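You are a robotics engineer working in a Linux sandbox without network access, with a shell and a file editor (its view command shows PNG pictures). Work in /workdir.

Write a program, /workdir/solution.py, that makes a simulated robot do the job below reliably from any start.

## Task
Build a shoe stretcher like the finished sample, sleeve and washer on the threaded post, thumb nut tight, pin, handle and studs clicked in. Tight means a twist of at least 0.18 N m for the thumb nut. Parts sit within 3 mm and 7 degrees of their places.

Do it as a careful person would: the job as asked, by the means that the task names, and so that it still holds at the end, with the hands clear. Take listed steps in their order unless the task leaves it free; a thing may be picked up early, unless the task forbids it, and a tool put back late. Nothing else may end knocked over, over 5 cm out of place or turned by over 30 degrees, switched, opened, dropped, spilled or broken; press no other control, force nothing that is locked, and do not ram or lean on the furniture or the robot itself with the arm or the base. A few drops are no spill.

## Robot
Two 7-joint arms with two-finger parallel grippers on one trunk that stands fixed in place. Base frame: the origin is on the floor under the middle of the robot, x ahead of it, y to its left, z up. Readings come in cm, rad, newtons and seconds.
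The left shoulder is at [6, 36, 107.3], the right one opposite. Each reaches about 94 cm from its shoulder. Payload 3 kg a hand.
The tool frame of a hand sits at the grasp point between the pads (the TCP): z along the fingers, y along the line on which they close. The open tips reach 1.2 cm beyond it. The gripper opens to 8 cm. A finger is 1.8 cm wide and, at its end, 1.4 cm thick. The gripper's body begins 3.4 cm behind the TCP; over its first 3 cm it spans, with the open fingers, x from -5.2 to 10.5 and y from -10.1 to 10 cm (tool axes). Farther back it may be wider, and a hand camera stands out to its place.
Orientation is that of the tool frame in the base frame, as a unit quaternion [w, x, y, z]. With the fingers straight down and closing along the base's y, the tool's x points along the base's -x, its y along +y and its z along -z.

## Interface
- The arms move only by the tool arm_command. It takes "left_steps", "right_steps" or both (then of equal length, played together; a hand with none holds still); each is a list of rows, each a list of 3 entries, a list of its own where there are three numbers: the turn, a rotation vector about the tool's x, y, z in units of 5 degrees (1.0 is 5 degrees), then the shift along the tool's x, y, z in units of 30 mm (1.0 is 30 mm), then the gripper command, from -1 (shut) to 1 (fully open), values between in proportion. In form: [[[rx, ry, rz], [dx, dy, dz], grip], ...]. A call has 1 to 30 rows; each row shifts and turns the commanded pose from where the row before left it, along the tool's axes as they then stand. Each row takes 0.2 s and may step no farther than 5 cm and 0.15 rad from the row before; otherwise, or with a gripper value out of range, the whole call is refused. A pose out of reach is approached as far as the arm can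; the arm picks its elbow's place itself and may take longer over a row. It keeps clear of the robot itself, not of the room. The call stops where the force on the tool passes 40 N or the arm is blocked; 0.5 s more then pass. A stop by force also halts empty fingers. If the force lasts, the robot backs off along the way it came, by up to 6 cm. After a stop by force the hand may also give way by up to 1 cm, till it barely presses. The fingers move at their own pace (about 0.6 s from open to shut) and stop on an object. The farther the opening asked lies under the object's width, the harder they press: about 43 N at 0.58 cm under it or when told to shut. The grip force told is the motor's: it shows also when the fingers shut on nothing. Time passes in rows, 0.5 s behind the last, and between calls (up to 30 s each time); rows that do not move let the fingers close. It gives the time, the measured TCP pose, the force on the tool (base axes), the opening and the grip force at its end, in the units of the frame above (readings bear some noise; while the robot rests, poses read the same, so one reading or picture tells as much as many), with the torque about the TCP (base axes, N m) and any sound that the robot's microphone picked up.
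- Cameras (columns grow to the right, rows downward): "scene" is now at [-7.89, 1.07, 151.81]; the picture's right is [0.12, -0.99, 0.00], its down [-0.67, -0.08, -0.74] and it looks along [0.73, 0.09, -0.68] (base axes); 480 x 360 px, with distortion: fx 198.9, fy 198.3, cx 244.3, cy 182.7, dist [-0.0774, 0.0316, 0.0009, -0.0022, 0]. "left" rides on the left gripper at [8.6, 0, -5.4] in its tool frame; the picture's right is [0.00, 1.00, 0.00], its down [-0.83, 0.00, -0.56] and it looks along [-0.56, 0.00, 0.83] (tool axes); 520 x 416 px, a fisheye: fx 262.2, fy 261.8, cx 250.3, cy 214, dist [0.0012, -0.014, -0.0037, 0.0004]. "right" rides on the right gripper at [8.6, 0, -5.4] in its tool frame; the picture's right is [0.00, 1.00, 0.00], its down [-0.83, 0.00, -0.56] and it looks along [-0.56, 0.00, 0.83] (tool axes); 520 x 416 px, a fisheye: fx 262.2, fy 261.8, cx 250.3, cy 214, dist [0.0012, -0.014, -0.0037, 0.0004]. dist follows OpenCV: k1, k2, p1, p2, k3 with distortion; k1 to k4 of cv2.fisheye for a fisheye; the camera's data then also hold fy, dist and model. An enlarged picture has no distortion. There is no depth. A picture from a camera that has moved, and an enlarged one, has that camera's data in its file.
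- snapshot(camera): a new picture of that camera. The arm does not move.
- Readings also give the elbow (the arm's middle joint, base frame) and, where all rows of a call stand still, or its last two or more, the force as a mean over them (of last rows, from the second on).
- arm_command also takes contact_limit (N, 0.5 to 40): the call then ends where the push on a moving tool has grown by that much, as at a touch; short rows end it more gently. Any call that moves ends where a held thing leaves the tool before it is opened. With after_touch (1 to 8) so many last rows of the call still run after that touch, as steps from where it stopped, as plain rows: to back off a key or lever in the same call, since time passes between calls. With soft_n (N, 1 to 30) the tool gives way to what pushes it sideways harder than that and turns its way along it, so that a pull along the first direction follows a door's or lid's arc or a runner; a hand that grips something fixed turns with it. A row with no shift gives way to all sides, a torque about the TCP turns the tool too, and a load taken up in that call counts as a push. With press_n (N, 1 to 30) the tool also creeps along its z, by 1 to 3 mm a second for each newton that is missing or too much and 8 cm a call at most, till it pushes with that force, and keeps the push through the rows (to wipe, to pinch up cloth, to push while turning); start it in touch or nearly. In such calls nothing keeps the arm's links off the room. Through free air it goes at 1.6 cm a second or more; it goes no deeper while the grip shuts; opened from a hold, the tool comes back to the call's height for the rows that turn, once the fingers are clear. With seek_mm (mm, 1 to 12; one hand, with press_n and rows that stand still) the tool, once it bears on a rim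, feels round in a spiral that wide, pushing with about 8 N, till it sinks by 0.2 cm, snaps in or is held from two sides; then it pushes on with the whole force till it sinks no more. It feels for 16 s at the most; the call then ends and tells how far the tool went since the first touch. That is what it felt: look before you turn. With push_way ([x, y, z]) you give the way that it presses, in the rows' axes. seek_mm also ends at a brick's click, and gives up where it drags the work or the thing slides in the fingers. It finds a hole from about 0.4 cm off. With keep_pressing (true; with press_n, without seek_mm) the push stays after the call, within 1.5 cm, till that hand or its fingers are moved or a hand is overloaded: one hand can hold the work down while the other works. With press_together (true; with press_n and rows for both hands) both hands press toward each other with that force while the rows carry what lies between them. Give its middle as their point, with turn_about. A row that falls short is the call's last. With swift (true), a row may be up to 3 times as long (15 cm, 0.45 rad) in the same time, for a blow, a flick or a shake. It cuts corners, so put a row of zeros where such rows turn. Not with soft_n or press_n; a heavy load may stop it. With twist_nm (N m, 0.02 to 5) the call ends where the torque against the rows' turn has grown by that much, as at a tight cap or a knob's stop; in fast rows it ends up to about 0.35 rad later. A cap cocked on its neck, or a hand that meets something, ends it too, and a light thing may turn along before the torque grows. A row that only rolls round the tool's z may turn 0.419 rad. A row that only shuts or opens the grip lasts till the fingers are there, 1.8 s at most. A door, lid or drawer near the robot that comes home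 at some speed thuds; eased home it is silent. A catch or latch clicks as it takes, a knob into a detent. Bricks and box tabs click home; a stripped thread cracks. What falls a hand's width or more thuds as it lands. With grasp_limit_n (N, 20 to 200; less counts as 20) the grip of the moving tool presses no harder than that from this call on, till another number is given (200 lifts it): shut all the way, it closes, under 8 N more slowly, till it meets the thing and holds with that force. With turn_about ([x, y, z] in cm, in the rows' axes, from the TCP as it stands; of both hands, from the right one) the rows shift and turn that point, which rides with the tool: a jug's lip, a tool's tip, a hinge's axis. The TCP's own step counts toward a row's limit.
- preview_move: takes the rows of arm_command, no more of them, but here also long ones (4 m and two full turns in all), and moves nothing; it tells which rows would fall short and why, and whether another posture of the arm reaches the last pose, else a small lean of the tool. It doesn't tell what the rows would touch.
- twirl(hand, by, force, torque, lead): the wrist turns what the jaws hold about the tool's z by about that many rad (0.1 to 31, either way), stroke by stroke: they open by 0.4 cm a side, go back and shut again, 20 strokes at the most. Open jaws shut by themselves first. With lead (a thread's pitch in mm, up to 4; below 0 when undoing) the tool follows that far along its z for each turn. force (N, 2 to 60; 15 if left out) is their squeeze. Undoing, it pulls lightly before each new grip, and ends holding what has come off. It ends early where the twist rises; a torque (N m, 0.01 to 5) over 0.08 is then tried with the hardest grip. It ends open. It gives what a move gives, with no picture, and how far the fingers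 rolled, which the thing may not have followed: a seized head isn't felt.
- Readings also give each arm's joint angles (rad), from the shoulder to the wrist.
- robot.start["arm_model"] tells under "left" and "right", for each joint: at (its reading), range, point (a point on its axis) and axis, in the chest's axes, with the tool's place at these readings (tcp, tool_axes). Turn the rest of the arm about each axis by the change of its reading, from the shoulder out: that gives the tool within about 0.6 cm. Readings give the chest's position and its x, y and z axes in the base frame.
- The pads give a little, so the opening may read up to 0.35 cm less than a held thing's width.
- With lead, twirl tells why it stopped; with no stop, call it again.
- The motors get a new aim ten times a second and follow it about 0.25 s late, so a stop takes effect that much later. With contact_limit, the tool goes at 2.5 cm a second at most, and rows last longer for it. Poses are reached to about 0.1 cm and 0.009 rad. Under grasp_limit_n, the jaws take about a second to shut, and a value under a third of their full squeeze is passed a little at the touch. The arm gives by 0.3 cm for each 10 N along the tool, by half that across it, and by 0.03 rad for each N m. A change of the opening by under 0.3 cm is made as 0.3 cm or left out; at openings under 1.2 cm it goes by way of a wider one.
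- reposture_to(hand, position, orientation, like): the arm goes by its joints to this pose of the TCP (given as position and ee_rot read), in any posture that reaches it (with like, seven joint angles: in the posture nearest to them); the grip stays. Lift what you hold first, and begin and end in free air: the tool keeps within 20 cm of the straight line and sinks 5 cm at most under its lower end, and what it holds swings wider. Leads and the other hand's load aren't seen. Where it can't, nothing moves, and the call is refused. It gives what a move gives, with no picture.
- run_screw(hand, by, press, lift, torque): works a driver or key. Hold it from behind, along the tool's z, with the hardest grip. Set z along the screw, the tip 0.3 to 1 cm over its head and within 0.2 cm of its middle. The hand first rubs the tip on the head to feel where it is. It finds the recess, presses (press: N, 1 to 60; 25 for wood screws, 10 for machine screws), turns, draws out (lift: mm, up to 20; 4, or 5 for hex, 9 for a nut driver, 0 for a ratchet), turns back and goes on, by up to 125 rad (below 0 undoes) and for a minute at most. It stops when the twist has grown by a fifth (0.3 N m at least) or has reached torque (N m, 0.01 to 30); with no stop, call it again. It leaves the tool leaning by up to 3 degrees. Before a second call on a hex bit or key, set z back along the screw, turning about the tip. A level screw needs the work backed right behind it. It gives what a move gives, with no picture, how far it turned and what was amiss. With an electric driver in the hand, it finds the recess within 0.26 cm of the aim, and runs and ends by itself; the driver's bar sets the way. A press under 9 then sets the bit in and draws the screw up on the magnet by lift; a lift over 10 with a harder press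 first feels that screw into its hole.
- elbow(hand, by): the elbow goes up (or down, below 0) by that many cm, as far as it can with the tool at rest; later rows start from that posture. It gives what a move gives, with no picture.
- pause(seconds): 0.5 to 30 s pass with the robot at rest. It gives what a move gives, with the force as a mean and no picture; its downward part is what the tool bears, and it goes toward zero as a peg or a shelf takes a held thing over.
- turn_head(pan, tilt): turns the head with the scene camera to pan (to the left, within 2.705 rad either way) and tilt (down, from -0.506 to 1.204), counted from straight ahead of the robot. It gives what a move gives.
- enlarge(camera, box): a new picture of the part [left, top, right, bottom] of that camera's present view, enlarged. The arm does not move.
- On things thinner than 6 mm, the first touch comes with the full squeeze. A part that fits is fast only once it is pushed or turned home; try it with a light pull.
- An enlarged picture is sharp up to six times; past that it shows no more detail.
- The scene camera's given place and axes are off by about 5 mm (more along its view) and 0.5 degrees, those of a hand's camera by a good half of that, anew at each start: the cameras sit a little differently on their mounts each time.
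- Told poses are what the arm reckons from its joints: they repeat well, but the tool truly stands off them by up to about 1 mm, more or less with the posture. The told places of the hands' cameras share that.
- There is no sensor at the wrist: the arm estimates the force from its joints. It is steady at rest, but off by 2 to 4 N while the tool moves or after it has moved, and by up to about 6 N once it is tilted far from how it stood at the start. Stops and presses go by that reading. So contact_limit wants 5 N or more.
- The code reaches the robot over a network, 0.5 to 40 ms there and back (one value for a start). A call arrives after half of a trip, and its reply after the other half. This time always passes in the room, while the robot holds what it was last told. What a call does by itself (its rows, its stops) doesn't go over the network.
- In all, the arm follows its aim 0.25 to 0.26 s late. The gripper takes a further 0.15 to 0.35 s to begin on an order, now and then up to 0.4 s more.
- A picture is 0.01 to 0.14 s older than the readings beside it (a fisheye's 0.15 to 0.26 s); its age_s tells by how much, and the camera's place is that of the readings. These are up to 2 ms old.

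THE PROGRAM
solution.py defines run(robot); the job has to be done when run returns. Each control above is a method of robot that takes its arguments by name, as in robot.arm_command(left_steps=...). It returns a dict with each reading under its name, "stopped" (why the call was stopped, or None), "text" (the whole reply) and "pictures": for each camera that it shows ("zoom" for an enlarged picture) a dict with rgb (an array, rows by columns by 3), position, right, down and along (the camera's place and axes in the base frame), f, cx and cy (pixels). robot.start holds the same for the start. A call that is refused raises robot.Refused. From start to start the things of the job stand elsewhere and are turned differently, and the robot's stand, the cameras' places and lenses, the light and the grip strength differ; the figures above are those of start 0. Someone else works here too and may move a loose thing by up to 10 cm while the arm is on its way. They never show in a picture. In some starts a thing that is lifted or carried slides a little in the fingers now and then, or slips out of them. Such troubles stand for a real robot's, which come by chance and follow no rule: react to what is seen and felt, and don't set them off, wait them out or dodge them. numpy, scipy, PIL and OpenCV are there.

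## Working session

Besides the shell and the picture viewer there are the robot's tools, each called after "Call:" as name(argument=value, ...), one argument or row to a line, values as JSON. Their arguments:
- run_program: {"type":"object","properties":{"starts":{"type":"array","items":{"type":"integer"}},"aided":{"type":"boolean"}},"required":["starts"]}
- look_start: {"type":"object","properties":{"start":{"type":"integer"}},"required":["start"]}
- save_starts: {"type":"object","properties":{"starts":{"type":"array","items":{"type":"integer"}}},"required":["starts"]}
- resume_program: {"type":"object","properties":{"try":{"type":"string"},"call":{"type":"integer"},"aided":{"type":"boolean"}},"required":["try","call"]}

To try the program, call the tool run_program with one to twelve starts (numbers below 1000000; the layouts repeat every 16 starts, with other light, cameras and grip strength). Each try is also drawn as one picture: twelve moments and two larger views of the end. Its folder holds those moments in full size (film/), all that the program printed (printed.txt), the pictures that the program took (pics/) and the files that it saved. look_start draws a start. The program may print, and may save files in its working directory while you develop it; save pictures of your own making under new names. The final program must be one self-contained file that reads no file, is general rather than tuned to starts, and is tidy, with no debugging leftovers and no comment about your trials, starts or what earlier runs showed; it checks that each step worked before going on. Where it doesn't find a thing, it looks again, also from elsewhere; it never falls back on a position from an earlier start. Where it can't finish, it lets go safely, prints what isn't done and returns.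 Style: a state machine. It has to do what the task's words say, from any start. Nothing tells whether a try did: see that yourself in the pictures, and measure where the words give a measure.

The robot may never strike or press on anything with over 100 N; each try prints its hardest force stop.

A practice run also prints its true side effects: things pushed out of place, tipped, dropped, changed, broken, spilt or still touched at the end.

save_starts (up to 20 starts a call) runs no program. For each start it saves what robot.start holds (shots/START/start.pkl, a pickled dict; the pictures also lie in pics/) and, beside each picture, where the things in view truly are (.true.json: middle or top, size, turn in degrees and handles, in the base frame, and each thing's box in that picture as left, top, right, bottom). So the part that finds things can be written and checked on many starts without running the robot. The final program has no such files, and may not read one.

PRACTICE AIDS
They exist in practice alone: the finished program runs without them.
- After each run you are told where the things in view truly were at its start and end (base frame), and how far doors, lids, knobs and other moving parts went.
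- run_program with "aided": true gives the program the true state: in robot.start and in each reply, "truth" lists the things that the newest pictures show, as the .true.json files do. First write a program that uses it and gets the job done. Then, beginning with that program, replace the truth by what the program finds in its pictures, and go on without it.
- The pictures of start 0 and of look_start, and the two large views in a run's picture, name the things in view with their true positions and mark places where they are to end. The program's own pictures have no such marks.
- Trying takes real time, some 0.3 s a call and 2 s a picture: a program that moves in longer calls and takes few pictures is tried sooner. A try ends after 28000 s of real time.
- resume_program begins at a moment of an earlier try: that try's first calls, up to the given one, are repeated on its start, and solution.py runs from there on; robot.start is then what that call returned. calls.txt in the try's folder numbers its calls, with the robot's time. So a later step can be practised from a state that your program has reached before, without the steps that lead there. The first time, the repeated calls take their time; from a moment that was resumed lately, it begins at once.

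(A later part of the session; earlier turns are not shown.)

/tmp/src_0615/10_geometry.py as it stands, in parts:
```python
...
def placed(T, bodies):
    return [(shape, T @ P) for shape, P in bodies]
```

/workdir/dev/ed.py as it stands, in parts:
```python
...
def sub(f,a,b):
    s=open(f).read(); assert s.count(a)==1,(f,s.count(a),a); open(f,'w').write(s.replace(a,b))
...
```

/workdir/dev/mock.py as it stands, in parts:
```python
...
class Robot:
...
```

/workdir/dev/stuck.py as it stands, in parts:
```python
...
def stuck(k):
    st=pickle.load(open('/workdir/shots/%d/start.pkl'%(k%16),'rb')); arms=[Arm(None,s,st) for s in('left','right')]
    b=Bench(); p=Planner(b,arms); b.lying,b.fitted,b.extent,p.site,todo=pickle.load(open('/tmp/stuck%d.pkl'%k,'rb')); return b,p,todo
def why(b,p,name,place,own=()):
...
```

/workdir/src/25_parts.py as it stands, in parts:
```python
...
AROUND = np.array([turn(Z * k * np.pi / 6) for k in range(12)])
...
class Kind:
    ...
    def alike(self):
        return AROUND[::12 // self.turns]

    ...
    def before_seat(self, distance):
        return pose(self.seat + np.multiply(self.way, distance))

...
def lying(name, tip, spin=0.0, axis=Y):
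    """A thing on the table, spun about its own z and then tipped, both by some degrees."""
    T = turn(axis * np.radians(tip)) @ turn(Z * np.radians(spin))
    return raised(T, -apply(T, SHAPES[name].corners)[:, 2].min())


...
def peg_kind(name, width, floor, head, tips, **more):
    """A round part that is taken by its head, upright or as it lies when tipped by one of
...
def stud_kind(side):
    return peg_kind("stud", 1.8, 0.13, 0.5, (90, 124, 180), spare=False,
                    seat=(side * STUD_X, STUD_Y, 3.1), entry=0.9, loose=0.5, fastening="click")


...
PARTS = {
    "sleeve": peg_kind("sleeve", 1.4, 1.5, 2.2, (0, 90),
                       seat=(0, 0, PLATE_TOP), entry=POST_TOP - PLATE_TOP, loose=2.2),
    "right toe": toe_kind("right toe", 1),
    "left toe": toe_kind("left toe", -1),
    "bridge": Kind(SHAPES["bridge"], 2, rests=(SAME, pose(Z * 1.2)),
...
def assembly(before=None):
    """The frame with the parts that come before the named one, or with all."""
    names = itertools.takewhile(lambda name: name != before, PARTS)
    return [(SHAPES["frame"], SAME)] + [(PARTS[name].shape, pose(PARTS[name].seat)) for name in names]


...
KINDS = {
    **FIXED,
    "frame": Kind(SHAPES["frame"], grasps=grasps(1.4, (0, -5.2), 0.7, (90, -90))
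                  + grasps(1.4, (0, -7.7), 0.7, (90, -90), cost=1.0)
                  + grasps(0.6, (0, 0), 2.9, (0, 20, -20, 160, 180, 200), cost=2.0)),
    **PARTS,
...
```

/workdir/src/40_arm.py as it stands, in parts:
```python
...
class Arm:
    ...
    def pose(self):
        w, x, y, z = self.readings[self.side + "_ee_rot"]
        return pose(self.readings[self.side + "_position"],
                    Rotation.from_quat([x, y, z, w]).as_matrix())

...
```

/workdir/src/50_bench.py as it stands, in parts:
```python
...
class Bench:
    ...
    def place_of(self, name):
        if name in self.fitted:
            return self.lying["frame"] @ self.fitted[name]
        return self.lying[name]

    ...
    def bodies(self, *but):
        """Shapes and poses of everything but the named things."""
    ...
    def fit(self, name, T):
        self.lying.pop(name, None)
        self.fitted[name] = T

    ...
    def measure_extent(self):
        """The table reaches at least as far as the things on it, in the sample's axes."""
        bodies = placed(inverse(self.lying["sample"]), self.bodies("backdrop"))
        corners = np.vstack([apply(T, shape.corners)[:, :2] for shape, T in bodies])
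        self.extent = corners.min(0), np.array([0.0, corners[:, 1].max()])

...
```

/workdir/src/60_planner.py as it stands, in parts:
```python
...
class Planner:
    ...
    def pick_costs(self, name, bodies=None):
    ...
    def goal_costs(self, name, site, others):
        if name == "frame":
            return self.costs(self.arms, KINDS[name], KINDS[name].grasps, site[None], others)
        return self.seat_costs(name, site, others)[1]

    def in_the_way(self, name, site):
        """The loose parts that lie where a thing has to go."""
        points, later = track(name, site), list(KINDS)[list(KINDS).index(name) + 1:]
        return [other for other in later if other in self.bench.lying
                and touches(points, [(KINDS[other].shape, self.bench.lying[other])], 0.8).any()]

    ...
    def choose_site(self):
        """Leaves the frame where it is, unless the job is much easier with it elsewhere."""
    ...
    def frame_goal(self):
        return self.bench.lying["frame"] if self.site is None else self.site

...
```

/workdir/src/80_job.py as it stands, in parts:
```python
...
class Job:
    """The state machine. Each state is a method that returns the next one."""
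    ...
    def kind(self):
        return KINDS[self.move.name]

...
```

```bash
cd /workdir && cat build.py dev/hooks.py dev/ed.py dev/mock.py dev/stuck.py dev/mocks.sh dev/brief.py
```

```text
"""build.py final | dev [extra files]"""
import glob,sys,re
src=''.join(open(f).read() for f in sorted(glob.glob('/workdir/src/*.py')))
if sys.argv[1]=='final':
    src=''.join(l for l in src.splitlines(True) if '#DEV' not in l).rstrip()+'\n'
else:
    src+=''.join(open(f).read() for f in sys.argv[2:]+['/workdir/dev/hooks.py'])
compile(src,'solution.py','exec')
open('/workdir/solution.py','w').write(src); print(len(src.splitlines()),'lines')
# static check: undefined globals, unused definitions, unknown attributes
import symtable,builtins,ast,re as _re
_s=open('/workdir/solution.py').read(); _t=symtable.symtable(_s,'s','exec'); _g={x.get_name() for x in _t.get_symbols() if x.is_assigned() or x.is_imported()}|set(dir(builtins))
def _w(t):
    for x in t.get_symbols():
        if x.is_global() and x.is_referenced() and x.get_name() not in _g: print('UNDEFINED',x.get_name(),'in',t.get_name())
    for c in t.get_children(): _w(c)
_w(_t)
import numpy,cv2,itertools,functools,contextlib,scipy.spatial,time,pickle,traceback
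_A=ast.parse(_s); _d=set()
for n in ast.walk(_A):
    if isinstance(n,(ast.FunctionDef,ast.ClassDef)): _d.add(n.name)
    elif isinstance(n,ast.Attribute) and isinstance(n.ctx,ast.Store): _d.add(n.attr)
    elif isinstance(n,ast.Name) and isinstance(n.ctx,ast.Store): _d.add(n.id)
_k=set(_d)|set(' '.join(_re.findall(r'namedtuple\("\w+", "(.*?)"',_s)).split())|{'Refused','start','equations','simplices','neighbors'}
for o in(numpy,numpy.ndarray,numpy.linalg,numpy.random,numpy.add,cv2,itertools,functools,contextlib,scipy.spatial.transform.Rotation,dict,list,set,str,time,pickle,traceback,sys.stdout,_re): _k|=set(dir(o))
_u={n.attr for n in ast.walk(_A) if isinstance(n,ast.Attribute)}-_k-{'_replace'}
if _u: print('UNKNOWN ATTR',_u)
_u=[n for n in _d if len(_re.findall(r'\b%s\b'%n,_s))==1 and not n.startswith('_')]
if _u: print('unused',_u)
import pickle, time, traceback
np.set_printoptions(precision=2, suppress=True, linewidth=200)
_B=time.time(); _LOG=[]; _N=[0]; _T=[0]; _LINES=[]; _S=[0]
def note(*a):
    _LINES.append('[%d %.0fs] '%(_N[0],_T[0])+' '.join(str(x) for x in a))
def show(name,sights,T):
    ims=[]
    for pic,bodies,others in sights:
        im=pic.rgb[...,::-1].astype(np.uint8).copy()
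        for u in Outline(pic,placed(T,bodies),others,spacing=5).pixels:
            x,y=np.round(u).astype(int); im[y,x]=(0,255,0); im[y,x+1]=(0,255,0)
        ims.append(cv2.resize(im,(520,520)))
    cv2.imwrite('o_%03d_%s.jpg'%(_N[0],name.replace(' ','')),np.hstack(ims),[1,92])
class Spy:
    def __init__(s,r): s.r=r; s.start=r.start; s.Refused=r.Refused; s.truth={}; s.keep(r.start); _LOG.append(('start',{},s.pack(r.start))); s.last=''
    def keep(s,o):
        for t in o.get('truth',[]): s.truth[t['name']]=t
    def pack(s,o): return dict(o,pictures={c:dict(p,rgb=cv2.imencode('.jpg',p['rgb'],[1,97])[1]) for c,p in o.get('pictures',{}).items()})
    def __getattr__(s,n):
        def f(**k):
            _N[0]+=1
            if time.time()-_B>2300: raise RuntimeError('too long')
            try: o=getattr(s.r,n)(**k)
            except s.Refused as e: note('REFUSED',n,e); _LOG.append((n,k,str(e))); raise
            _LOG.append((n,k,s.pack(o))); s.keep(o); _T[0]=o.get('time',_T[0])
            if n not in('enlarge','snapshot','preview_move'):
                x=[l.split(';')[0].replace('the force on the tool changed by as much as was asked','touch') for l in o['text'].split('\n') if not l.startswith(('time','left_','right_','chest','head','stops so far')) and 'joints allow' not in l]
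                if x: note('  >',' | '.join(x))
            return o
        return f
_run=run
def run(robot):
    t=time.time()
    try: _run(Spy(robot))
    except Exception: note(traceback.format_exc()); print(traceback.format_exc()[-600:])
    note('real %.0f s, cpu %.0f s'%(time.time()-t,time.process_time()))
    open('notes.txt','w').write('\n'.join(_LINES)+'\n'); pickle.dump(_LOG,open('log.pkl','wb')); print(_LINES[-1])
import re
P={k:'/workdir/src/'+v for k,v in dict(G='10_geometry.py',SH='20_shapes.py',PT='25_parts.py',V='30_vision.py',S='32_search.py',CH='35_chain.py',C='38_clearance.py',A='40_arm.py',B='50_bench.py',PL='60_planner.py',J='80_job.py').items()}
globals().update(P)
def sub(f,a,b):
    s=open(f).read(); assert s.count(a)==1,(f,s.count(a),a); open(f,'w').write(s.replace(a,b))
def fn(f,name,new):
    """replace a whole def (method or function); new='' deletes"""
    s=open(f).read(); ms=list(re.finditer(r'^( *)def %s\('%name,s,re.M)); assert len(ms)==1,(name,len(ms)); m=ms[0]
    e=re.compile(r'\n\n+(?= {0,%d}\S)|\n*\Z'%len(m[1])).search(s,m.end())
    open(f,'w').write(s[:m.start()]+new.strip('\n')+s[e.start():] if new else s[:m.start()]+s[e.end():])
"""Kinematic mock: perfect sight, no physics. mock.py [-v] layouts (>=16: jittered)"""
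exec(open('/workdir/dev/core.py').read())
V='-v' in sys.argv; OUT=[]
np.set_printoptions(precision=1)
ST=['']
def note(*a):
    if a[0]=='==': ST[0]=a[1]
    if V and not str(a[0]).startswith(('==','  ','CHECK')): print(*a)
    if a[0]=='plan': OUT.append('%s:%s%d%s%.0s'%(a[1].replace('right ','R').replace('left ','L')[:5],a[2][0].upper(),a[4],'' if a[7] is None else '>%.0f,%.0f'%tuple(a[7][:2]),a[5][5:]))
    if a[0]=='SETBACK': OUT.append('!!'+str(a[1]))
    if str(a[0]).startswith('site here'): OUT.append(a[0])
def show(*a): pass
exec(open('/workdir/dev/worlds.py').read()); exec(open('/workdir/dev/top.py').read())
ODD='-d' in sys.argv; ODDS=[(n,i) for n,K in PARTS.items() for i,T in enumerate(K.rests) if n not in('handle','left stud') and (T[2,2]<.9 or n in('bridge','washer') and i==0)]
class Robot:
    odd=''
    class Refused(Exception): pass
    def __init__(s,k):
        s.start=pickle.load(open('/workdir/shots/%d/start.pkl'%(k%16),'rb')); s.W=world(k) if k<16 else jitter(k); s.t=0; s.bad=set()
        if ODD:
            r=np.random.default_rng(k); n,i=ODDS[k%len(ODDS)]; s.W=W=world(k%16); B=Bench(); B.lying=W; B.measure_extent(); P=Planner(B,[]); s.odd='%s:%d'%(n,i)
            while 1:
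                T=flat(*(W[n][:2,3]+r.uniform(-10,10,2)),76,r.uniform(-3.2,3.2))@KINDS[n].rests[i]; p=apply(T,KINDS[n].shape.points)
                if P.on_table(p[None])[0] and not touches(p,B.bodies(n),.3).any(): W[n]=T; break
    def arm_command(s,**k):
        j=s.job; a=j.arms[0] if 'left_steps' in k else j.arms[1]; T=a.pose; q=a.joints; rows=k[a.side+'_steps']; path=[]
        for r,d,g in rows:
            assert np.linalg.norm(d)*3<5 and np.radians(np.linalg.norm(r)*5)<(.419 if np.abs(r[:2]+d).max()<1e-6 else .15),(r,d)
            T=T@pose(np.array(d)*3)@turn(np.radians(r)*5); path.append(T)
        path=np.array(path)
        for P in path[::-1][::4][::-1]:
            (q,),(e,)=a.chain.solve([P],[q])
            if e<0:
                s.bad.add('reach %s %s %s'%(a.side[0],j.move and j.move.name,ST[0]))
                if V: print('reach',ST[0],P[:3,3],P[:3,2],q)
        if V and len(path)>8: print('   ',ST[0],a.side,T[:3,3],T[:3,2],q)
        oth=[(KINDS[n].shape,P) for n,P in s.W.items() if not(j.move and n==j.move.name)]+[(BACKDROP,s.W['sample'])]
        if clashes(spread(path,HAND_POINTS),oth,.2).any(): s.bad.add('HAND %s %s %s'%(j.move and j.move.name,ST[0],[n for n,P in s.W.items() if clashes(spread(path,HAND_POINTS),[(KINDS[n].shape,P)],.2).any()]))
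        if a.gap!=1.4 and fingers_clash(path,np.full(len(path),a.gap),oth,margin=-.1).any(): s.bad.add('FINGER %s %s %s'%(j.move and j.move.name,ST[0],[n for n,P in s.W.items() if n!=j.move.name and fingers_clash(path,np.full(len(path),a.gap),[(KINDS[n].shape,P)],margin=-.1).any()]))
        s.t+=.5+.2*len(rows); x,y,z,w=Rotation.from_matrix(T[:3,:3]).as_quat(); gap=(g+1)*4 if g>-1 else 1.4 if a is j.helper else j.move.grasp.width
        if a.hold: s.W[j.move.name]=T@a.hold.pose
        return {a.side+'_position':T[:3,3],a.side+'_ee_rot':[w,x,y,z],a.side+'_joint angles':q,a.side+'_finger_gap':gap,'stopped':None,'text':'heard: snap' if 'press_n' in k else ''}
Arm.calibrate=lambda s:None
Arm.snapshot=lambda s:Picture(s.robot.start['pictures'][s.side])
Arm.zoom=lambda s,*a,**k:None
Search.__init__=lambda s,b,a:s.__dict__.update(bench=b,W=a[0].robot.W)
def _find(s,n,bar,last=None,p=0): s.bench.lying[n]=s.W[n]; return True
Search.find=_find
def _loc(s,n,e,p,u=None):
    s.arm.robot.W[n]=e
    if n in s.bench.fitted: s.bench.fit(n,inverse(s.frame)@e)
    return e
Job.locate=_loc; Job.look_in_hand=lambda s,d:None
Job.locate_frame=lambda s,p,v:setattr(s,'frame',s.bench.lying['frame'])
def tighten(s): s.nut_tight=True; s.free_helper(); return s.release
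Job.tighten=tighten
class Fit:
    def __init__(s,*a): s.support=s.seen=0; s.pose=SAME; s.sights=[]
class _P: hand=[]
Arm.zoom=lambda s,*a,**k:_P
ATTEMPTS=7
def recover(s):
    pickle.dump((s.bench.lying,s.bench.fitted,s.bench.extent,s.planner.site,s.todo),open('/tmp/stuck%d.pkl'%k,'wb')); return None
Job.recover=recover
import io
for k in [int(a) for a in sys.argv[1:] if a[0]!='-']:
    R=Robot(k); R.job=Job(R); OUT.clear(); t=time.time()
    with contextlib.redirect_stdout(sys.stdout if V else io.StringIO()): R.job.run()
    o=[x for i,x in enumerate(OUT) if x not in OUT[:i]]
    if '-q' in sys.argv: o=[x for x in o if '>' in x or '!' in x or 'site' in x]
    print(k,R.odd,'TODO %s'%R.job.todo[:1] if R.job.todo else 'ok','%.0fs cpu %.0f'%(R.t,time.time()-t),R.bad or '',' '.join(o),flush=True)
"""stuck.py k [name]: why the planner is stuck"""
exec(open('/workdir/dev/core.py').read())
def note(*a): pass
def show(*a): pass
exec(open('/workdir/dev/worlds.py').read()); exec(open('/workdir/dev/top.py').read())
np.set_printoptions(precision=1)
def stuck(k):
    st=pickle.load(open('/workdir/shots/%d/start.pkl'%(k%16),'rb')); arms=[Arm(None,s,st) for s in('left','right')]
    b=Bench(); p=Planner(b,arms); b.lying,b.fitted,b.extent,p.site,todo=pickle.load(open('/tmp/stuck%d.pkl'%k,'rb')); return b,p,todo
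def why(b,p,name,place,own=()):
    kind=KINDS[name]; named=[(n,[(KINDS[n].shape,T)]) for n,T in b.lying.items() if n!=name]+[('backdrop',[(BACKDROP,b.lying['sample'])]),('own',list(own))]; out={}
    for i,g in enumerate(kind.grasps):
        t=(place@g.tool)[None]; r=[]
        if touches(apply(g.tool,HAND_POINTS),[(kind.shape,SAME)],.3).any(): r=['self']
        elif abs(t[0,2,1])>=.3 or t[0,2,2]>=-.2: r=['dir']
        elif fingers_clash(t,np.array([g.width+TIGHT]),[]) or clashes(spread(t,HAND_POINTS),[],.7): r=['table']
        else:
            r=['F:'+n for n,B in named if fingers_clash(t,np.array([g.width+TIGHT]),B)]+['H:'+n for n,B in named if clashes(spread(t,HAND_POINTS),B,.7)]
            r=r or ['ok '+''.join(a.side[0] for a in p.arms if np.isfinite(strain(a,t)[0]))]
        out.setdefault(','.join(r),[]).append(i)
    return out
if __name__=='__main__' and len(sys.argv)>1:
    b,p,todo=stuck(int(sys.argv[1])); n=sys.argv[2] if len(sys.argv)>2 else todo[0]; kind=KINDS[n]; site=p.frame_goal()
    print(sys.argv[1],n,b.place_of(n)[:3,3],'site',site[:2,3],'blockers',p.in_the_way(n,site))
    print(' pick ok',[np.flatnonzero(np.isfinite(c)).tolist() for c in p.pick_costs(n).min(2)],'put ok',[np.flatnonzero(np.isfinite(c)).tolist() for c in p.goal_costs(n,site,b.bodies(n,'frame')).min(2)])
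    for T in kind.alike[::max(1,kind.turns//4)]: print(' pick',why(b,p,n,b.place_of(n)@T))
    if kind.seat:
        for d in(0,kind.entry+1): print(' seat',d,why(b,p,n,site@kind.before_seat(d),placed(site,assembly(n))))
        print(' track',[m for m,T in b.lying.items() if m not in(n,'frame') and touches(track(n,site),[(KINDS[m].shape,T)],.4).any()],touches(track(n,site),[(BACKDROP,b.lying['sample'])],.4).any())
#!/bin/bash
# mocks.sh from to
export OMP_NUM_THREADS=1 OPENBLAS_NUM_THREADS=1
python3 /workdir/dev/mock.py -q $(seq $1 2 $2) > /tmp/m1 2>&1 & python3 /workdir/dev/mock.py -q $(seq $(($1+1)) 2 $2) > /tmp/m2 2>&1; wait; cat /tmp/m1 /tmp/m2 | sort -n | sed "s/'reach right handle'//; s/'reach right right stud'//; s/{, }//; s/site here //g"
"""brief.py run... : one line a move"""
import sys,re
for r in sys.argv[1:]:
    print('---',r); line=''
    for l in open('/workdir/runs/%s/notes.txt'%r):
        m=re.match(r'\[(\d+) (\d+)s\] +(.*)',l)
        if not m: print(l.rstrip()); continue
        n,t,x=m.groups(); f=re.findall(r'-?\d+\.?\d*',x)
        if x.startswith('plan'):
            print(line); line='%s %ss %s'%(n,t,re.sub(r' grasp | cost ',':',x[5:]).replace(' to None','').replace(' left:',' L').replace(' right:',' R')); line=re.sub(r' to \[ *(\S+) +(\S+).*',lambda m:'>%.0f,%.0f'%(float(m[1]),float(m[2])),line)
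        elif x.startswith('see'): line+=' s%s'%f[0][1:]
        elif x.startswith('frame sup'): line+=' f%s'%f[0][1:]
        elif x.startswith('in hand'): line+=' h%s'%f[0][1:]+('!' if max(abs(float(v)) for v in f[2:5])>.2 else '')
        elif x.startswith(('down','slid')): line+=' D%s'%f[2 if x[0]=='d' else 1]
        elif x.startswith('pressed'): line+=' P%s'%f[0]
        elif x.startswith('wide'): line+=' W'
        elif x.startswith('twist'): line+=' T%s'%f[0]
        elif x.startswith('CHECK'): line+=' => %s/%s'%(f[0],f[1])
        elif x.startswith('SETBACK'): line+=' !!'+x[8:]+'@'+n
        elif 'passed its limit' in x: line+=' FORCE@'+n
        elif 'heard' in x: line+=' ('+x.split('heard: ')[1][:20]+')'
        elif x.startswith('real'): line+=' | %ss '%t+x
    print(line)
```

```bash
cd /workdir && cat dev/core.py dev/worlds.py dev/top.py dev/logs.py dev/replay.py dev/t_survey.py dev/see.py dev/calls.py
```

```text
import glob,pickle,json,sys,os,time
for _f in sorted(glob.glob('/workdir/src/*.py')): exec(compile(open(_f).read(),_f,'exec'))
def draw(pic,bodies,others=(),im=None,k=1,col=(0,255,0)):
    if im is None: im=cv2.resize(pic.rgb[...,::-1].astype(np.uint8),None,fx=k,fy=k,interpolation=cv2.INTER_CUBIC)
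    o=Outline(pic,bodies,others,spacing=4/k)
    for u in o.pixels:
        x,y=np.round((u+0.5)*k-0.5).astype(int); im[y,x]=col
        if k>1: im[y:y+2,x:x+2]=col
    return im
def tile(ims,cols,size,out='/workdir/pics/m.png'):
    ims=[cv2.resize(i,None,fx=size/max(i.shape[:2]),fy=size/max(i.shape[:2]),interpolation=cv2.INTER_AREA) for i in ims]
    H=max(i.shape[0] for i in ims); W=max(i.shape[1] for i in ims)
    M=np.zeros(((len(ims)+cols-1)//cols*H,cols*W,3),np.uint8)
    for i,im in enumerate(ims): M[i//cols*H:i//cols*H+im.shape[0],i%cols*W:i%cols*W+im.shape[1]]=im
    cv2.imwrite(out,M)
np.set_printoptions(precision=3,suppress=True,linewidth=170)
NAMES={'stretcher frame':'frame','finished sample stretcher':'sample','peg block':'peg block','rest block':'rest block','bridge plate':'bridge','left toe half':'left toe','right toe half':'right toe','stretcher heel':'heel','thumb nut':'nut','stretcher handle':'handle'}
def world(s):
    W={}
    for f in glob.glob('/workdir/shots/%d/pics/*.true.json'%s):
        for t in json.load(open(f))['things']:
            n=NAMES.get(t['name'],'sleeve' if 'sleeve' in t['name'] else None)
            if 'lock pin' in t['name']: W.setdefault('peg block',flat(*t['centre'][:2],76,np.radians(t['yaw']))@pose((2,0,0)))
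            if not n: continue
            R=turn(Z*np.radians(t['yaw']))@(turn(X*np.radians(t['tilt'])) if n=='handle' else SAME)
            T=pose(t['centre'])@R@pose(-KINDS[n].shape.middle)
            T[2,3]={'bridge':77.2,'handle':76.8 if t['tilt']>45 else 81.2}.get(n,76); W[n]=T
    if 'sample' not in W: W['sample']=pose({8:(91,14.5,76),10:(71,9.5,76),11:(71,29.5,76)}[s])
    if s==9: W['handle']=pose((68.24,-11.05,78.24),Rotation.from_matrix([[-.04,.56,-.83],[-.87,-.43,-.24],[-.49,.71,.5]]).as_matrix())
    for n,k in(('washer',0),('pin',0),('right stud',0),('left stud',1)): W[n]=W['peg block']@HOMES[n][k][1]
    return W
def jitter(s):
    r=np.random.default_rng(s); W=world(s%16); d=np.array([r.choice([61,66,71,76,81,86,91])-W['sample'][0,3],r.choice([5,10,15,20,25])+4.5-W['sample'][1,3],0])
    W={n:pose(d)@T for n,T in W.items()}; B=Bench(); B.lying=W; B.measure_extent(); P=Planner(B,[])
    for n in('frame','sleeve','nut','heel','left toe','right toe','handle'):
        if n=='handle' and W[n][2,3]>77: continue
        for i in range(30):
            c=apply(W[n],KINDS[n].shape.middle); a=r.uniform(-3,3) if n in('heel','handle','nut') else r.uniform(-.15,.15)+np.pi*(n=='frame')*(r.random()<.2)
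            T=pose((*r.uniform(-6,6,2),0))@about(c,Z*a)@W[n]; p=apply(T,KINDS[n].shape.points)
            if P.on_table(p[None])[0] and not touches(p,B.bodies(n),1.5).any(): W[n]=T; break
    return W
def top(W,title='',extra=(),k=6):
    S=W['sample'][:3,3]; im=np.full((38*k,88*k,3),60,np.uint8)
    px=lambda p:np.stack([(S[1]+21-p[:,1])*k,(S[0]+6-p[:,0])*k],1).round().astype(np.int32)
    col=[(110,170,220),(40,200,220),(40,40,220),(220,120,40),(190,190,190),(15,15,15)]
    for sh,T in [(BACKDROP,W['sample'])]+sorted([(KINDS[n].shape,T) for n,T in W.items()],key=lambda b:b[1][2,3]):
        for c,_,m in sh.solids: cv2.fillConvexPoly(im,cv2.convexHull(px(apply(T,c))),col[m])
    for y,c in((36,(0,255,0)),(-36,(255,0,255))): cv2.circle(im,px(np.array([[6,y]]))[0].tolist(),80*k,c,1)
    for p in extra:
        for u in px(p): cv2.circle(im,u.tolist(),0,(255,255,0),1)
    cv2.putText(im,title,(3,14),0,.5,(255,255,255),1); return im
exec(open('/workdir/dev/core.py').read())
def note(*a): pass
def show(*a): pass
def load(r): return pickle.load(open('/workdir/runs/%s/log.pkl'%r,'rb'))
def pic_at(L,i,cam=None):
    n,k,o=L[i]; d=o['pictures'][cam or ('zoom' if n=='enlarge' else k['camera'])]
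    return Picture(dict(d,rgb=cv2.imdecode(d['rgb'],1)))
def truth_at(L,i):
    t={}
    for n,k,o in L[:i+1]:
        if not isinstance(o,str):
            for x in o.get('truth',[]): t[x['name']]=x
    return t
"""replay.py run...: runs the program on a log up to the end of the first survey"""
exec(open('/workdir/dev/logs.py').read())
np.set_printoptions(precision=1)
class End(Exception): pass
class R:
    class Refused(Exception): pass
    def __init__(s,L): s.L=L; s.i=0; s.start=s.un(L[0][2])
    def un(s,o): return dict(o,pictures={c:dict(p,rgb=cv2.imdecode(p['rgb'],1)) for c,p in o.get('pictures',{}).items()})
    def __getattr__(s,n):
        def f(**k):
            L=s.L; j=s.i+1
            while L[j][0] in('enlarge','snapshot','pause'): j+=1
            if n=='pause': return s.un(L[s.i+1][2] if L[s.i+1][0]=='pause' else L[s.i][2])
            if n in('enlarge','snapshot'):
                c=[x for x in L[s.i+1:j] if x[0]==n and x[1]['camera']==k['camera']]
                return s.un(min(c,key=lambda x:np.abs(np.subtract(x[1].get('box',0),k.get('box',0))).sum())[2])
            s.i=j; return s.un(L[j][2])
        return f
OUT=[]
def note(*a):
    if 'found' in a[0]: OUT.append('%s %s'%(a[1],a[2][1:])+(' %s %s'%a[3:] if a[1] in sys.argv else ''))
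    if a[0] in('SETBACK','plan'): OUT.append(str(a[:3])); raise End
for r in sys.argv[1:]:
    if '_start' not in r: continue
    OUT.clear()
    try: run(R(load(r)))
    except End: pass
    print(r,', '.join(OUT))
"""t_survey.py run:call[:name] ... : redo the survey that ends at that call (zooms from the log, else cut from the whole picture)"""
import sys; A=sys.argv[1:]; sys.argv=['x']; __name__='x'
exec(open('/workdir/dev/t_fit.py').read())
def survey(r,i,fitted=None):
    L=load(r); j=i
    while L[j][0] in('enlarge','snapshot','pause'): j-=1
    rd=dict(L[0][2])
    for n,k,o in L[1:j+1]:
        if n not in('enlarge','snapshot') and not isinstance(o,str): rd.update(o)
    class R:
        class Refused(Exception): pass
        def __getattr__(s,n):
            def f(**k):
                c=[x for x in L[j+1:i+1] if x[0]==n and x[1]['camera']==k['camera']]
                o=min(c,key=lambda x:np.abs(np.subtract(x[1].get('box',0),k.get('box',0))).sum(),default=None)
                if n=='enlarge' and (o is None or np.abs(np.subtract(o[1]['box'],k['box'])).max()>20):
                    d=[x for x in L[j+1:i+1] if x[0]=='snapshot' and x[1]['camera']==k['camera']][0][2]['pictures'][k['camera']]; d=dict(d,rgb=cv2.imdecode(d['rgb'],1)); w=Picture(d); b=k['box']
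                    q=(np.array([[b[0],b[1]],[b[2],b[1]],[b[0],b[3]],[b[2],b[3]]])-w.centre)/w.focal; a=np.linalg.norm(q,axis=1,keepdims=True); q*=np.tan(np.minimum(a,1.1))/a; lo=q.min(0); f=260/np.ptp(q,axis=0).max()
                    g=np.stack(np.meshgrid(np.arange(260),np.arange(260)),2)/f+lo; px=w.project(apply(w.camera,np.dstack([g,np.ones((260,260))])))
                    return {'pictures':{'zoom':dict(d,rgb=cv2.remap(d['rgb'],px.astype(np.float32),None,cv2.INTER_CUBIC),f=f,fy=f,cx=-lo[0]*f,cy=-lo[1]*f,model=None)}}
                return dict(o[2],pictures={c:dict(p,rgb=cv2.imdecode(p['rgb'],1)) for c,p in o[2]['pictures'].items()})
            return f
    arms=[Arm(R(),s,rd) for s in('left','right')]; b=Bench()
    for l in open('/workdir/runs/%s/notes.txt'%r):
        m=re.match(r'\[(\d+) (\d+)s\] +(.*)',l)
        if not m or int(m[1])>i: continue
        x=m[3]; f=[float(v) for v in re.findall(r'-?\d+\.?\d*',x)]
        if x.startswith('calibrate'): arms[x.split()[1]=='right'].mount=pose(f[1:4],CAMERA_MOUNT[:3,:3])
        if x.startswith('CHECK') and 'True' in x: n=x[6:x.rindex(' left ')]; b.fit(n,pose(PARTS[n].seat))
        mm=re.match(r'found (sample|peg block|frame|rest block) ',x)
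        if mm: b.lying[mm[1]]=flat(f[1],f[2],76,np.radians(f[4]))
    return Search(b,arms),L
if A:
  for a in A:
    r,i,*nm=a.split(':'); s,L=survey(r,int(i)); t=time.time()
    note=lambda *a:print(*a) if a[1] in nm else print(a[1],a[2],end=', ')
    print('missing',s.renew(nm),'%.0fs'%(time.time()-t)); print([(t['centre'],t['yaw'],t['tilt']) for t in truth_at(L,int(i)).values() if nm and nm[0].split()[-1] in t['name']])
"""see.py size cols run:n ... : tile the overlays nearest to call n"""
import sys,glob,cv2,numpy as np
size,cols=int(sys.argv[1]),int(sys.argv[2]); ims=[]
for a in sys.argv[3:]:
    r,n=a.split(':'); fs=sorted(glob.glob('/workdir/runs/%s/o_*.jpg'%r)); d=lambda f:abs(int(f.split('/o_')[1].split('_')[0])-int(n)); m=min(map(d,fs))
    for f in fs:
        if d(f)==m:
            im=cv2.imread(f)
            for k in range(im.shape[1]//520):
                t=cv2.resize(im[:,k*520:k*520+520],(size,size),interpolation=cv2.INTER_AREA); cv2.putText(t,r[9:]+f.split('/o')[1][:-4],(3,14),0,.45,(0,255,255)); ims.append(t)
ims+=[ims[0]*0]*(-len(ims)%cols)
cv2.imwrite('/workdir/pics/m.png',np.vstack([np.hstack(ims[i:i+cols]) for i in range(0,len(ims),cols)]))
"""calls.py run from to"""
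import pickle,sys,numpy as np
from scipy.spatial.transform import Rotation
L=pickle.load(open('/workdir/runs/%s/log.pkl'%sys.argv[1],'rb'))
for i in range(int(sys.argv[2]),min(int(sys.argv[3])+1,len(L))):
    n,k,o=L[i]
    if n not in('arm_command','reposture_to','twirl'): continue
    s=k.get('hand') or('left' if 'left_steps' in k else 'right')
    if isinstance(o,str): print(i,n,o); continue
    d=n
    if n=='arm_command':
        r=np.array([x[0]+x[1]+[x[2]] for x in k[s+'_steps']]); d='%s%d r%s d%s g%.1f'%(s[0],len(r),(r[:,:3].sum(0)*5).round().astype(int).tolist(),(r[:,3:6].sum(0)*3).round(2).tolist(),r[-1,6]*4+4)
    w,x,y,z=o[s+'_ee_rot']; R=Rotation.from_quat([x,y,z,w]).as_matrix()
    print(i,d.replace(', ',','),''.join('%s%g '%(a[0],b) for a,b in k.items() if a in('press_n','contact_limit','twist_nm','soft_n')),o[s+'_position'],'yaw %.0f tilt %.0f'%(np.degrees(np.arctan2(-R[0,1],R[1,1])),np.degrees(np.arccos(-R[2,2]))),'F',o[s+'_wrist_force'],'gap',o[s+'_finger_gap'],*(['q',np.round(o[s+'_joint angles'],1).tolist()] if '-q' in sys.argv else []),*(['T',o[s+'_wrist_torque']] if '-t' in sys.argv else []),(o['stopped'] or '')[:25])
```

```bash
cd /workdir && time sh dev/mocks.sh 0 15
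```

```text
0  ok 350s cpu 20  23.2 heel:R10>66,-10 handl:R16>70,-16
1  ok 308s cpu 16  14.9 handl:R13>63,-32
2  ok 301s cpu 26  58.6 heel:R0>58,-25
3  ok 341s cpu 25  323.5 frame:R1>72,3 handl:R15>62,17
4  ok 347s cpu 35  320.1 frame:R0>64,2 handl:L9>62,18
5  ok 309s cpu 23  23.2 handl:L13>47,-16
6  ok 401s cpu 32  1220.2 Ltoe:L4>65,-16 frame:L67>72,24 handl:R7>78,-7
7  ok 335s cpu 22  15.0 handl:R13>67,13
8  ok 341s cpu 17  15.4 handl:R34>80,-26
9  ok 362s cpu 15  25.2 handl:R43>69,-24
10  ok 321s cpu 13  10.6 heel:R8>55,-31
11  ok 335s cpu 29  317.2 nut:R0>62,-14 frame:L7>57,14 handl:R31>56,-15
12  ok 311s cpu 14  16.8 handl:R19>58,-33
13  ok 318s cpu 18  23.8 handl:R22>74,-20
14  ok 309s cpu 13  21.9 handl:R16>64,-16
15  ok 320s cpu 25  315.8 frame:L42>60,7 handl:R7>58,-25
real	2m52.184s
user	5m40.235s
sys	0m0.534s
```

```bash
cd /workdir && cat > dev/odd.py <<'EOF'
"""odd.py k: pick/put table for the odd part of mock k, with everything before it fitted"""
import sys; A=sys.argv[1:]; sys.argv=['x','-d']; __name__='x'
exec(open('/workdir/dev/stuck.py').read()); exec(open('/workdir/dev/mock.py').read())
def setup(k):
    R=Robot(k); n=R.odd.split(':')[0]; j=Job(R); b=j.bench; b.lying=dict(R.W); b.measure_extent(); p=j.planner; p.choose_site()
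    if p.site is not None: b.lying['frame']=p.site; p.site=None
    for m in itertools.takewhile(lambda m:m!=n,PARTS): b.fit(m,pose(PARTS[m].seat))
    return R,b,p,n
for k in map(int,A):
    R,b,p,n=setup(k); kind=KINDS[n]; site=p.frame_goal()
    print(k,R.odd,b.place_of(n)[:3,3],'site',site[:2,3],'blockers',p.in_the_way(n,site))
    print(' pick ok',[np.flatnonzero(np.isfinite(c)).tolist() for c in p.pick_costs(n).min(2)],'put ok',[np.flatnonzero(np.isfinite(c)).tolist() for c in p.goal_costs(n,site,b.bodies(n,'frame')).min(2)])
    print(' pick',why(b,p,n,b.place_of(n)))
    for d in(0,kind.loose):
        for T in (AROUND[::3] if kind.fastening else kind.alike[:1]): print(' seat',d,why(b,p,n,site@kind.before_seat(d)@T,placed(site,assembly(n))))
EOF
python3 dev/odd.py 111
```

```text
111 right stud:0 [50.4  4.1 76.9] site [59.7  6.8] blockers []
 pick ok [[], []] put ok [[0, 1, 2, 3, 4, 5, 6], [0, 1, 2, 3, 4, 5, 6]]
 pick {'dir': [0, 1, 4, 6, 26, 27, 28, 29, 32, 35, 36], 'table': [2, 3, 5, 17, 18, 19, 22, 25, 30, 31, 33, 34], 'F:peg block': [7, 12, 13, 14, 15, 20, 21, 23, 24], 'F:peg block,H:frame': [8, 9, 16], 'F:peg block,H:left stud': [10], 'F:peg block,H:peg block,H:left stud': [11]}
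 seat 0 {'ok lr': [0, 1, 2, 5], 'ok r': [3], 'ok l': [4, 6], 'dir': [7, 8, 9, 12, 15, 16, 17, 18, 19, 20, 21, 22, 23, 24, 25, 26, 27, 28, 29, 30, 31, 32, 33, 34, 35, 36], 'table': [10, 11, 13], 'F:own,H:own': [14]}
 seat 0 {'ok lr': [0, 1, 2], 'ok r': [3, 5], 'ok l': [4, 6], 'dir': [7, 8, 9, 12, 15, 16, 17, 18, 19, 20, 21, 22, 23, 24, 25, 26, 27, 28, 29, 30, 31, 32, 33, 34, 35, 36], 'table': [10, 11, 13], 'F:own,H:frame,H:sample,H:own': [14]}
 seat 0 {'ok lr': [0, 1, 2, 3, 4], 'H:backdrop': [5], 'F:own': [6], 'dir': [7, 8, 9, 12, 15, 16, 17, 18, 19, 20, 21, 22, 23, 24, 25, 26, 27, 28, 29, 30, 31, 32, 33, 34, 35, 36], 'table': [10, 11, 13], 'F:own,H:sample,H:backdrop': [14]}
 seat 0 {'ok l': [0, 2, 3, 5], 'ok lr': [1, 4], 'H:own': [6], 'dir': [7, 8, 9, 12, 15, 16, 17, 18, 19, 20, 21, 22, 23, 24, 25, 26, 27, 28, 29, 30, 31, 32, 33, 34, 35, 36], 'table': [10, 11, 13], 'F:own,H:sample': [14]}
 seat 0.5 {'ok lr': [0, 1, 2, 5], 'ok r': [3], 'ok l': [4, 6], 'dir': [7, 8, 9, 12, 15, 16, 17, 18, 19, 20, 21, 22, 23, 24, 25, 26, 27, 28, 29, 30, 31, 32, 33, 34, 35, 36], 'table': [10, 13], 'F:own': [11], 'F:own,H:own': [14]}
 seat 0.5 {'ok lr': [0, 1, 2], 'ok r': [3, 5], 'ok l': [4, 6], 'dir': [7, 8, 9, 12, 15, 16, 17, 18, 19, 20, 21, 22, 23, 24, 25, 26, 27, 28, 29, 30, 31, 32, 33, 34, 35, 36], 'table': [10, 13], 'F:own,H:frame,H:own': [11], 'F:own,H:frame,H:sample,H:own': [14]}
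 seat 0.5 {'ok lr': [0, 1, 2, 3, 4, 6], 'H:backdrop': [5], 'dir': [7, 8, 9, 12, 15, 16, 17, 18, 19, 20, 21, 22, 23, 24, 25, 26, 27, 28, 29, 30, 31, 32, 33, 34, 35, 36], 'table': [10, 13], 'F:own,H:sample,H:backdrop': [11, 14]}
 seat 0.5 {'ok l': [0, 2, 3, 5], 'ok lr': [1, 4, 6], 'dir': [7, 8, 9, 12, 15, 16, 17, 18, 19, 20, 21, 22, 23, 24, 25, 26, 27, 28, 29, 30, 31, 32, 33, 34, 35, 36], 'table': [10, 13], 'F:own,H:sample': [11, 14]}
```

```bash
cd /workdir && python3 - <<'EOF'
exec(open('dev/ed.py').read())
sub(PT,'peg_kind("stud", 1.8, 0.13, 0.5,','peg_kind("stud", 1.8, 0.13, 1.1,')
EOF
export OMP_NUM_THREADS=1 OPENBLAS_NUM_THREADS=1
python3 dev/mock.py -q -d 111 112 113 > /tmp/a1 2>&1 & python3 dev/mock.py -q -d 130 131 132 > /tmp/a2 2>&1; wait; cat /tmp/a1 /tmp/a2; python3 dev/odd.py 115 106 133 | grep -v seat
```

```text
111 right stud:0 TODO ['right stud'] 400s cpu 39  site here 365.6 frame:L42>60,7 handl:R7>58,-25 Rstud:L-1>52,6
112 right stud:1 TODO ['right stud'] 453s cpu 30  site here 73.2 heel:R10>66,-10 handl:R16>70,-16 Rstud:L-1>68,5
113 right stud:2 TODO ['right stud'] 438s cpu 41  site here 64.9 handl:R13>63,-32 Rstud:R-1>68,-4
130 right stud:0 TODO ['right stud'] 390s cpu 29  site here 108.6 heel:R0>58,-25 Rstud:R-1>65,-1
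131 right stud:1 ok 375s cpu 24  site here 373.2 Rstud:L22>70,19 frame:R1>72,3 handl:R15>62,17
132 right stud:2 ok 354s cpu 26  site here 370.1 handl:R37>58,-35 frame:R0>69,-2 Rstud:L31>62,20
115 right toe:1 [73.7  7.1 75.2] site [72.6  6.9] blockers []
 pick ok [[], []] put ok [[0, 1, 2, 3, 4, 5, 7, 8, 11, 13, 14, 15, 16, 17, 18], [4, 6, 10, 12, 14, 15, 16, 19]]
 pick {'dir': [0, 1, 2, 3, 4, 5, 6, 7, 8, 9, 10, 11, 12, 13, 14, 15, 16, 17, 18, 19, 24, 25, 26], 'H:sample,H:backdrop': [20], 'H:frame': [21], 'H:frame,H:left toe': [22], 'H:sample': [23], 'self': [27]}
106 heel:2 [ 57.7 -25.6  78.5] site [55.2 -2. ] blockers []
 pick ok [[], []] put ok [[14, 22, 25], [14, 15, 25]]
 pick {'dir': [0, 1, 4, 6, 7, 9, 10, 12, 14, 15, 16, 17, 18, 19, 20, 21, 22, 23, 24, 25, 26, 27, 29, 30, 32, 33, 34, 35], 'table': [2, 3, 5, 8, 11, 13], 'H:backdrop': [28, 31]}
133 sleeve:1 [55.3 24.5 76.7] site [45.  16.3] blockers []
 pick ok [[7, 12, 15], [7, 12]] put ok [[0, 1, 2, 3, 4, 5, 6, 11, 14], [0, 1, 2, 3, 4, 5, 6, 11]]
 pick {'dir': [0, 1, 4, 6], 'table': [2, 3, 5], 'ok lr': [7, 12], 'H:sample': [8, 10, 13, 14], 'H:right toe,H:sample': [9, 16], 'H:frame,H:sample': [11], 'ok l': [15]}
```

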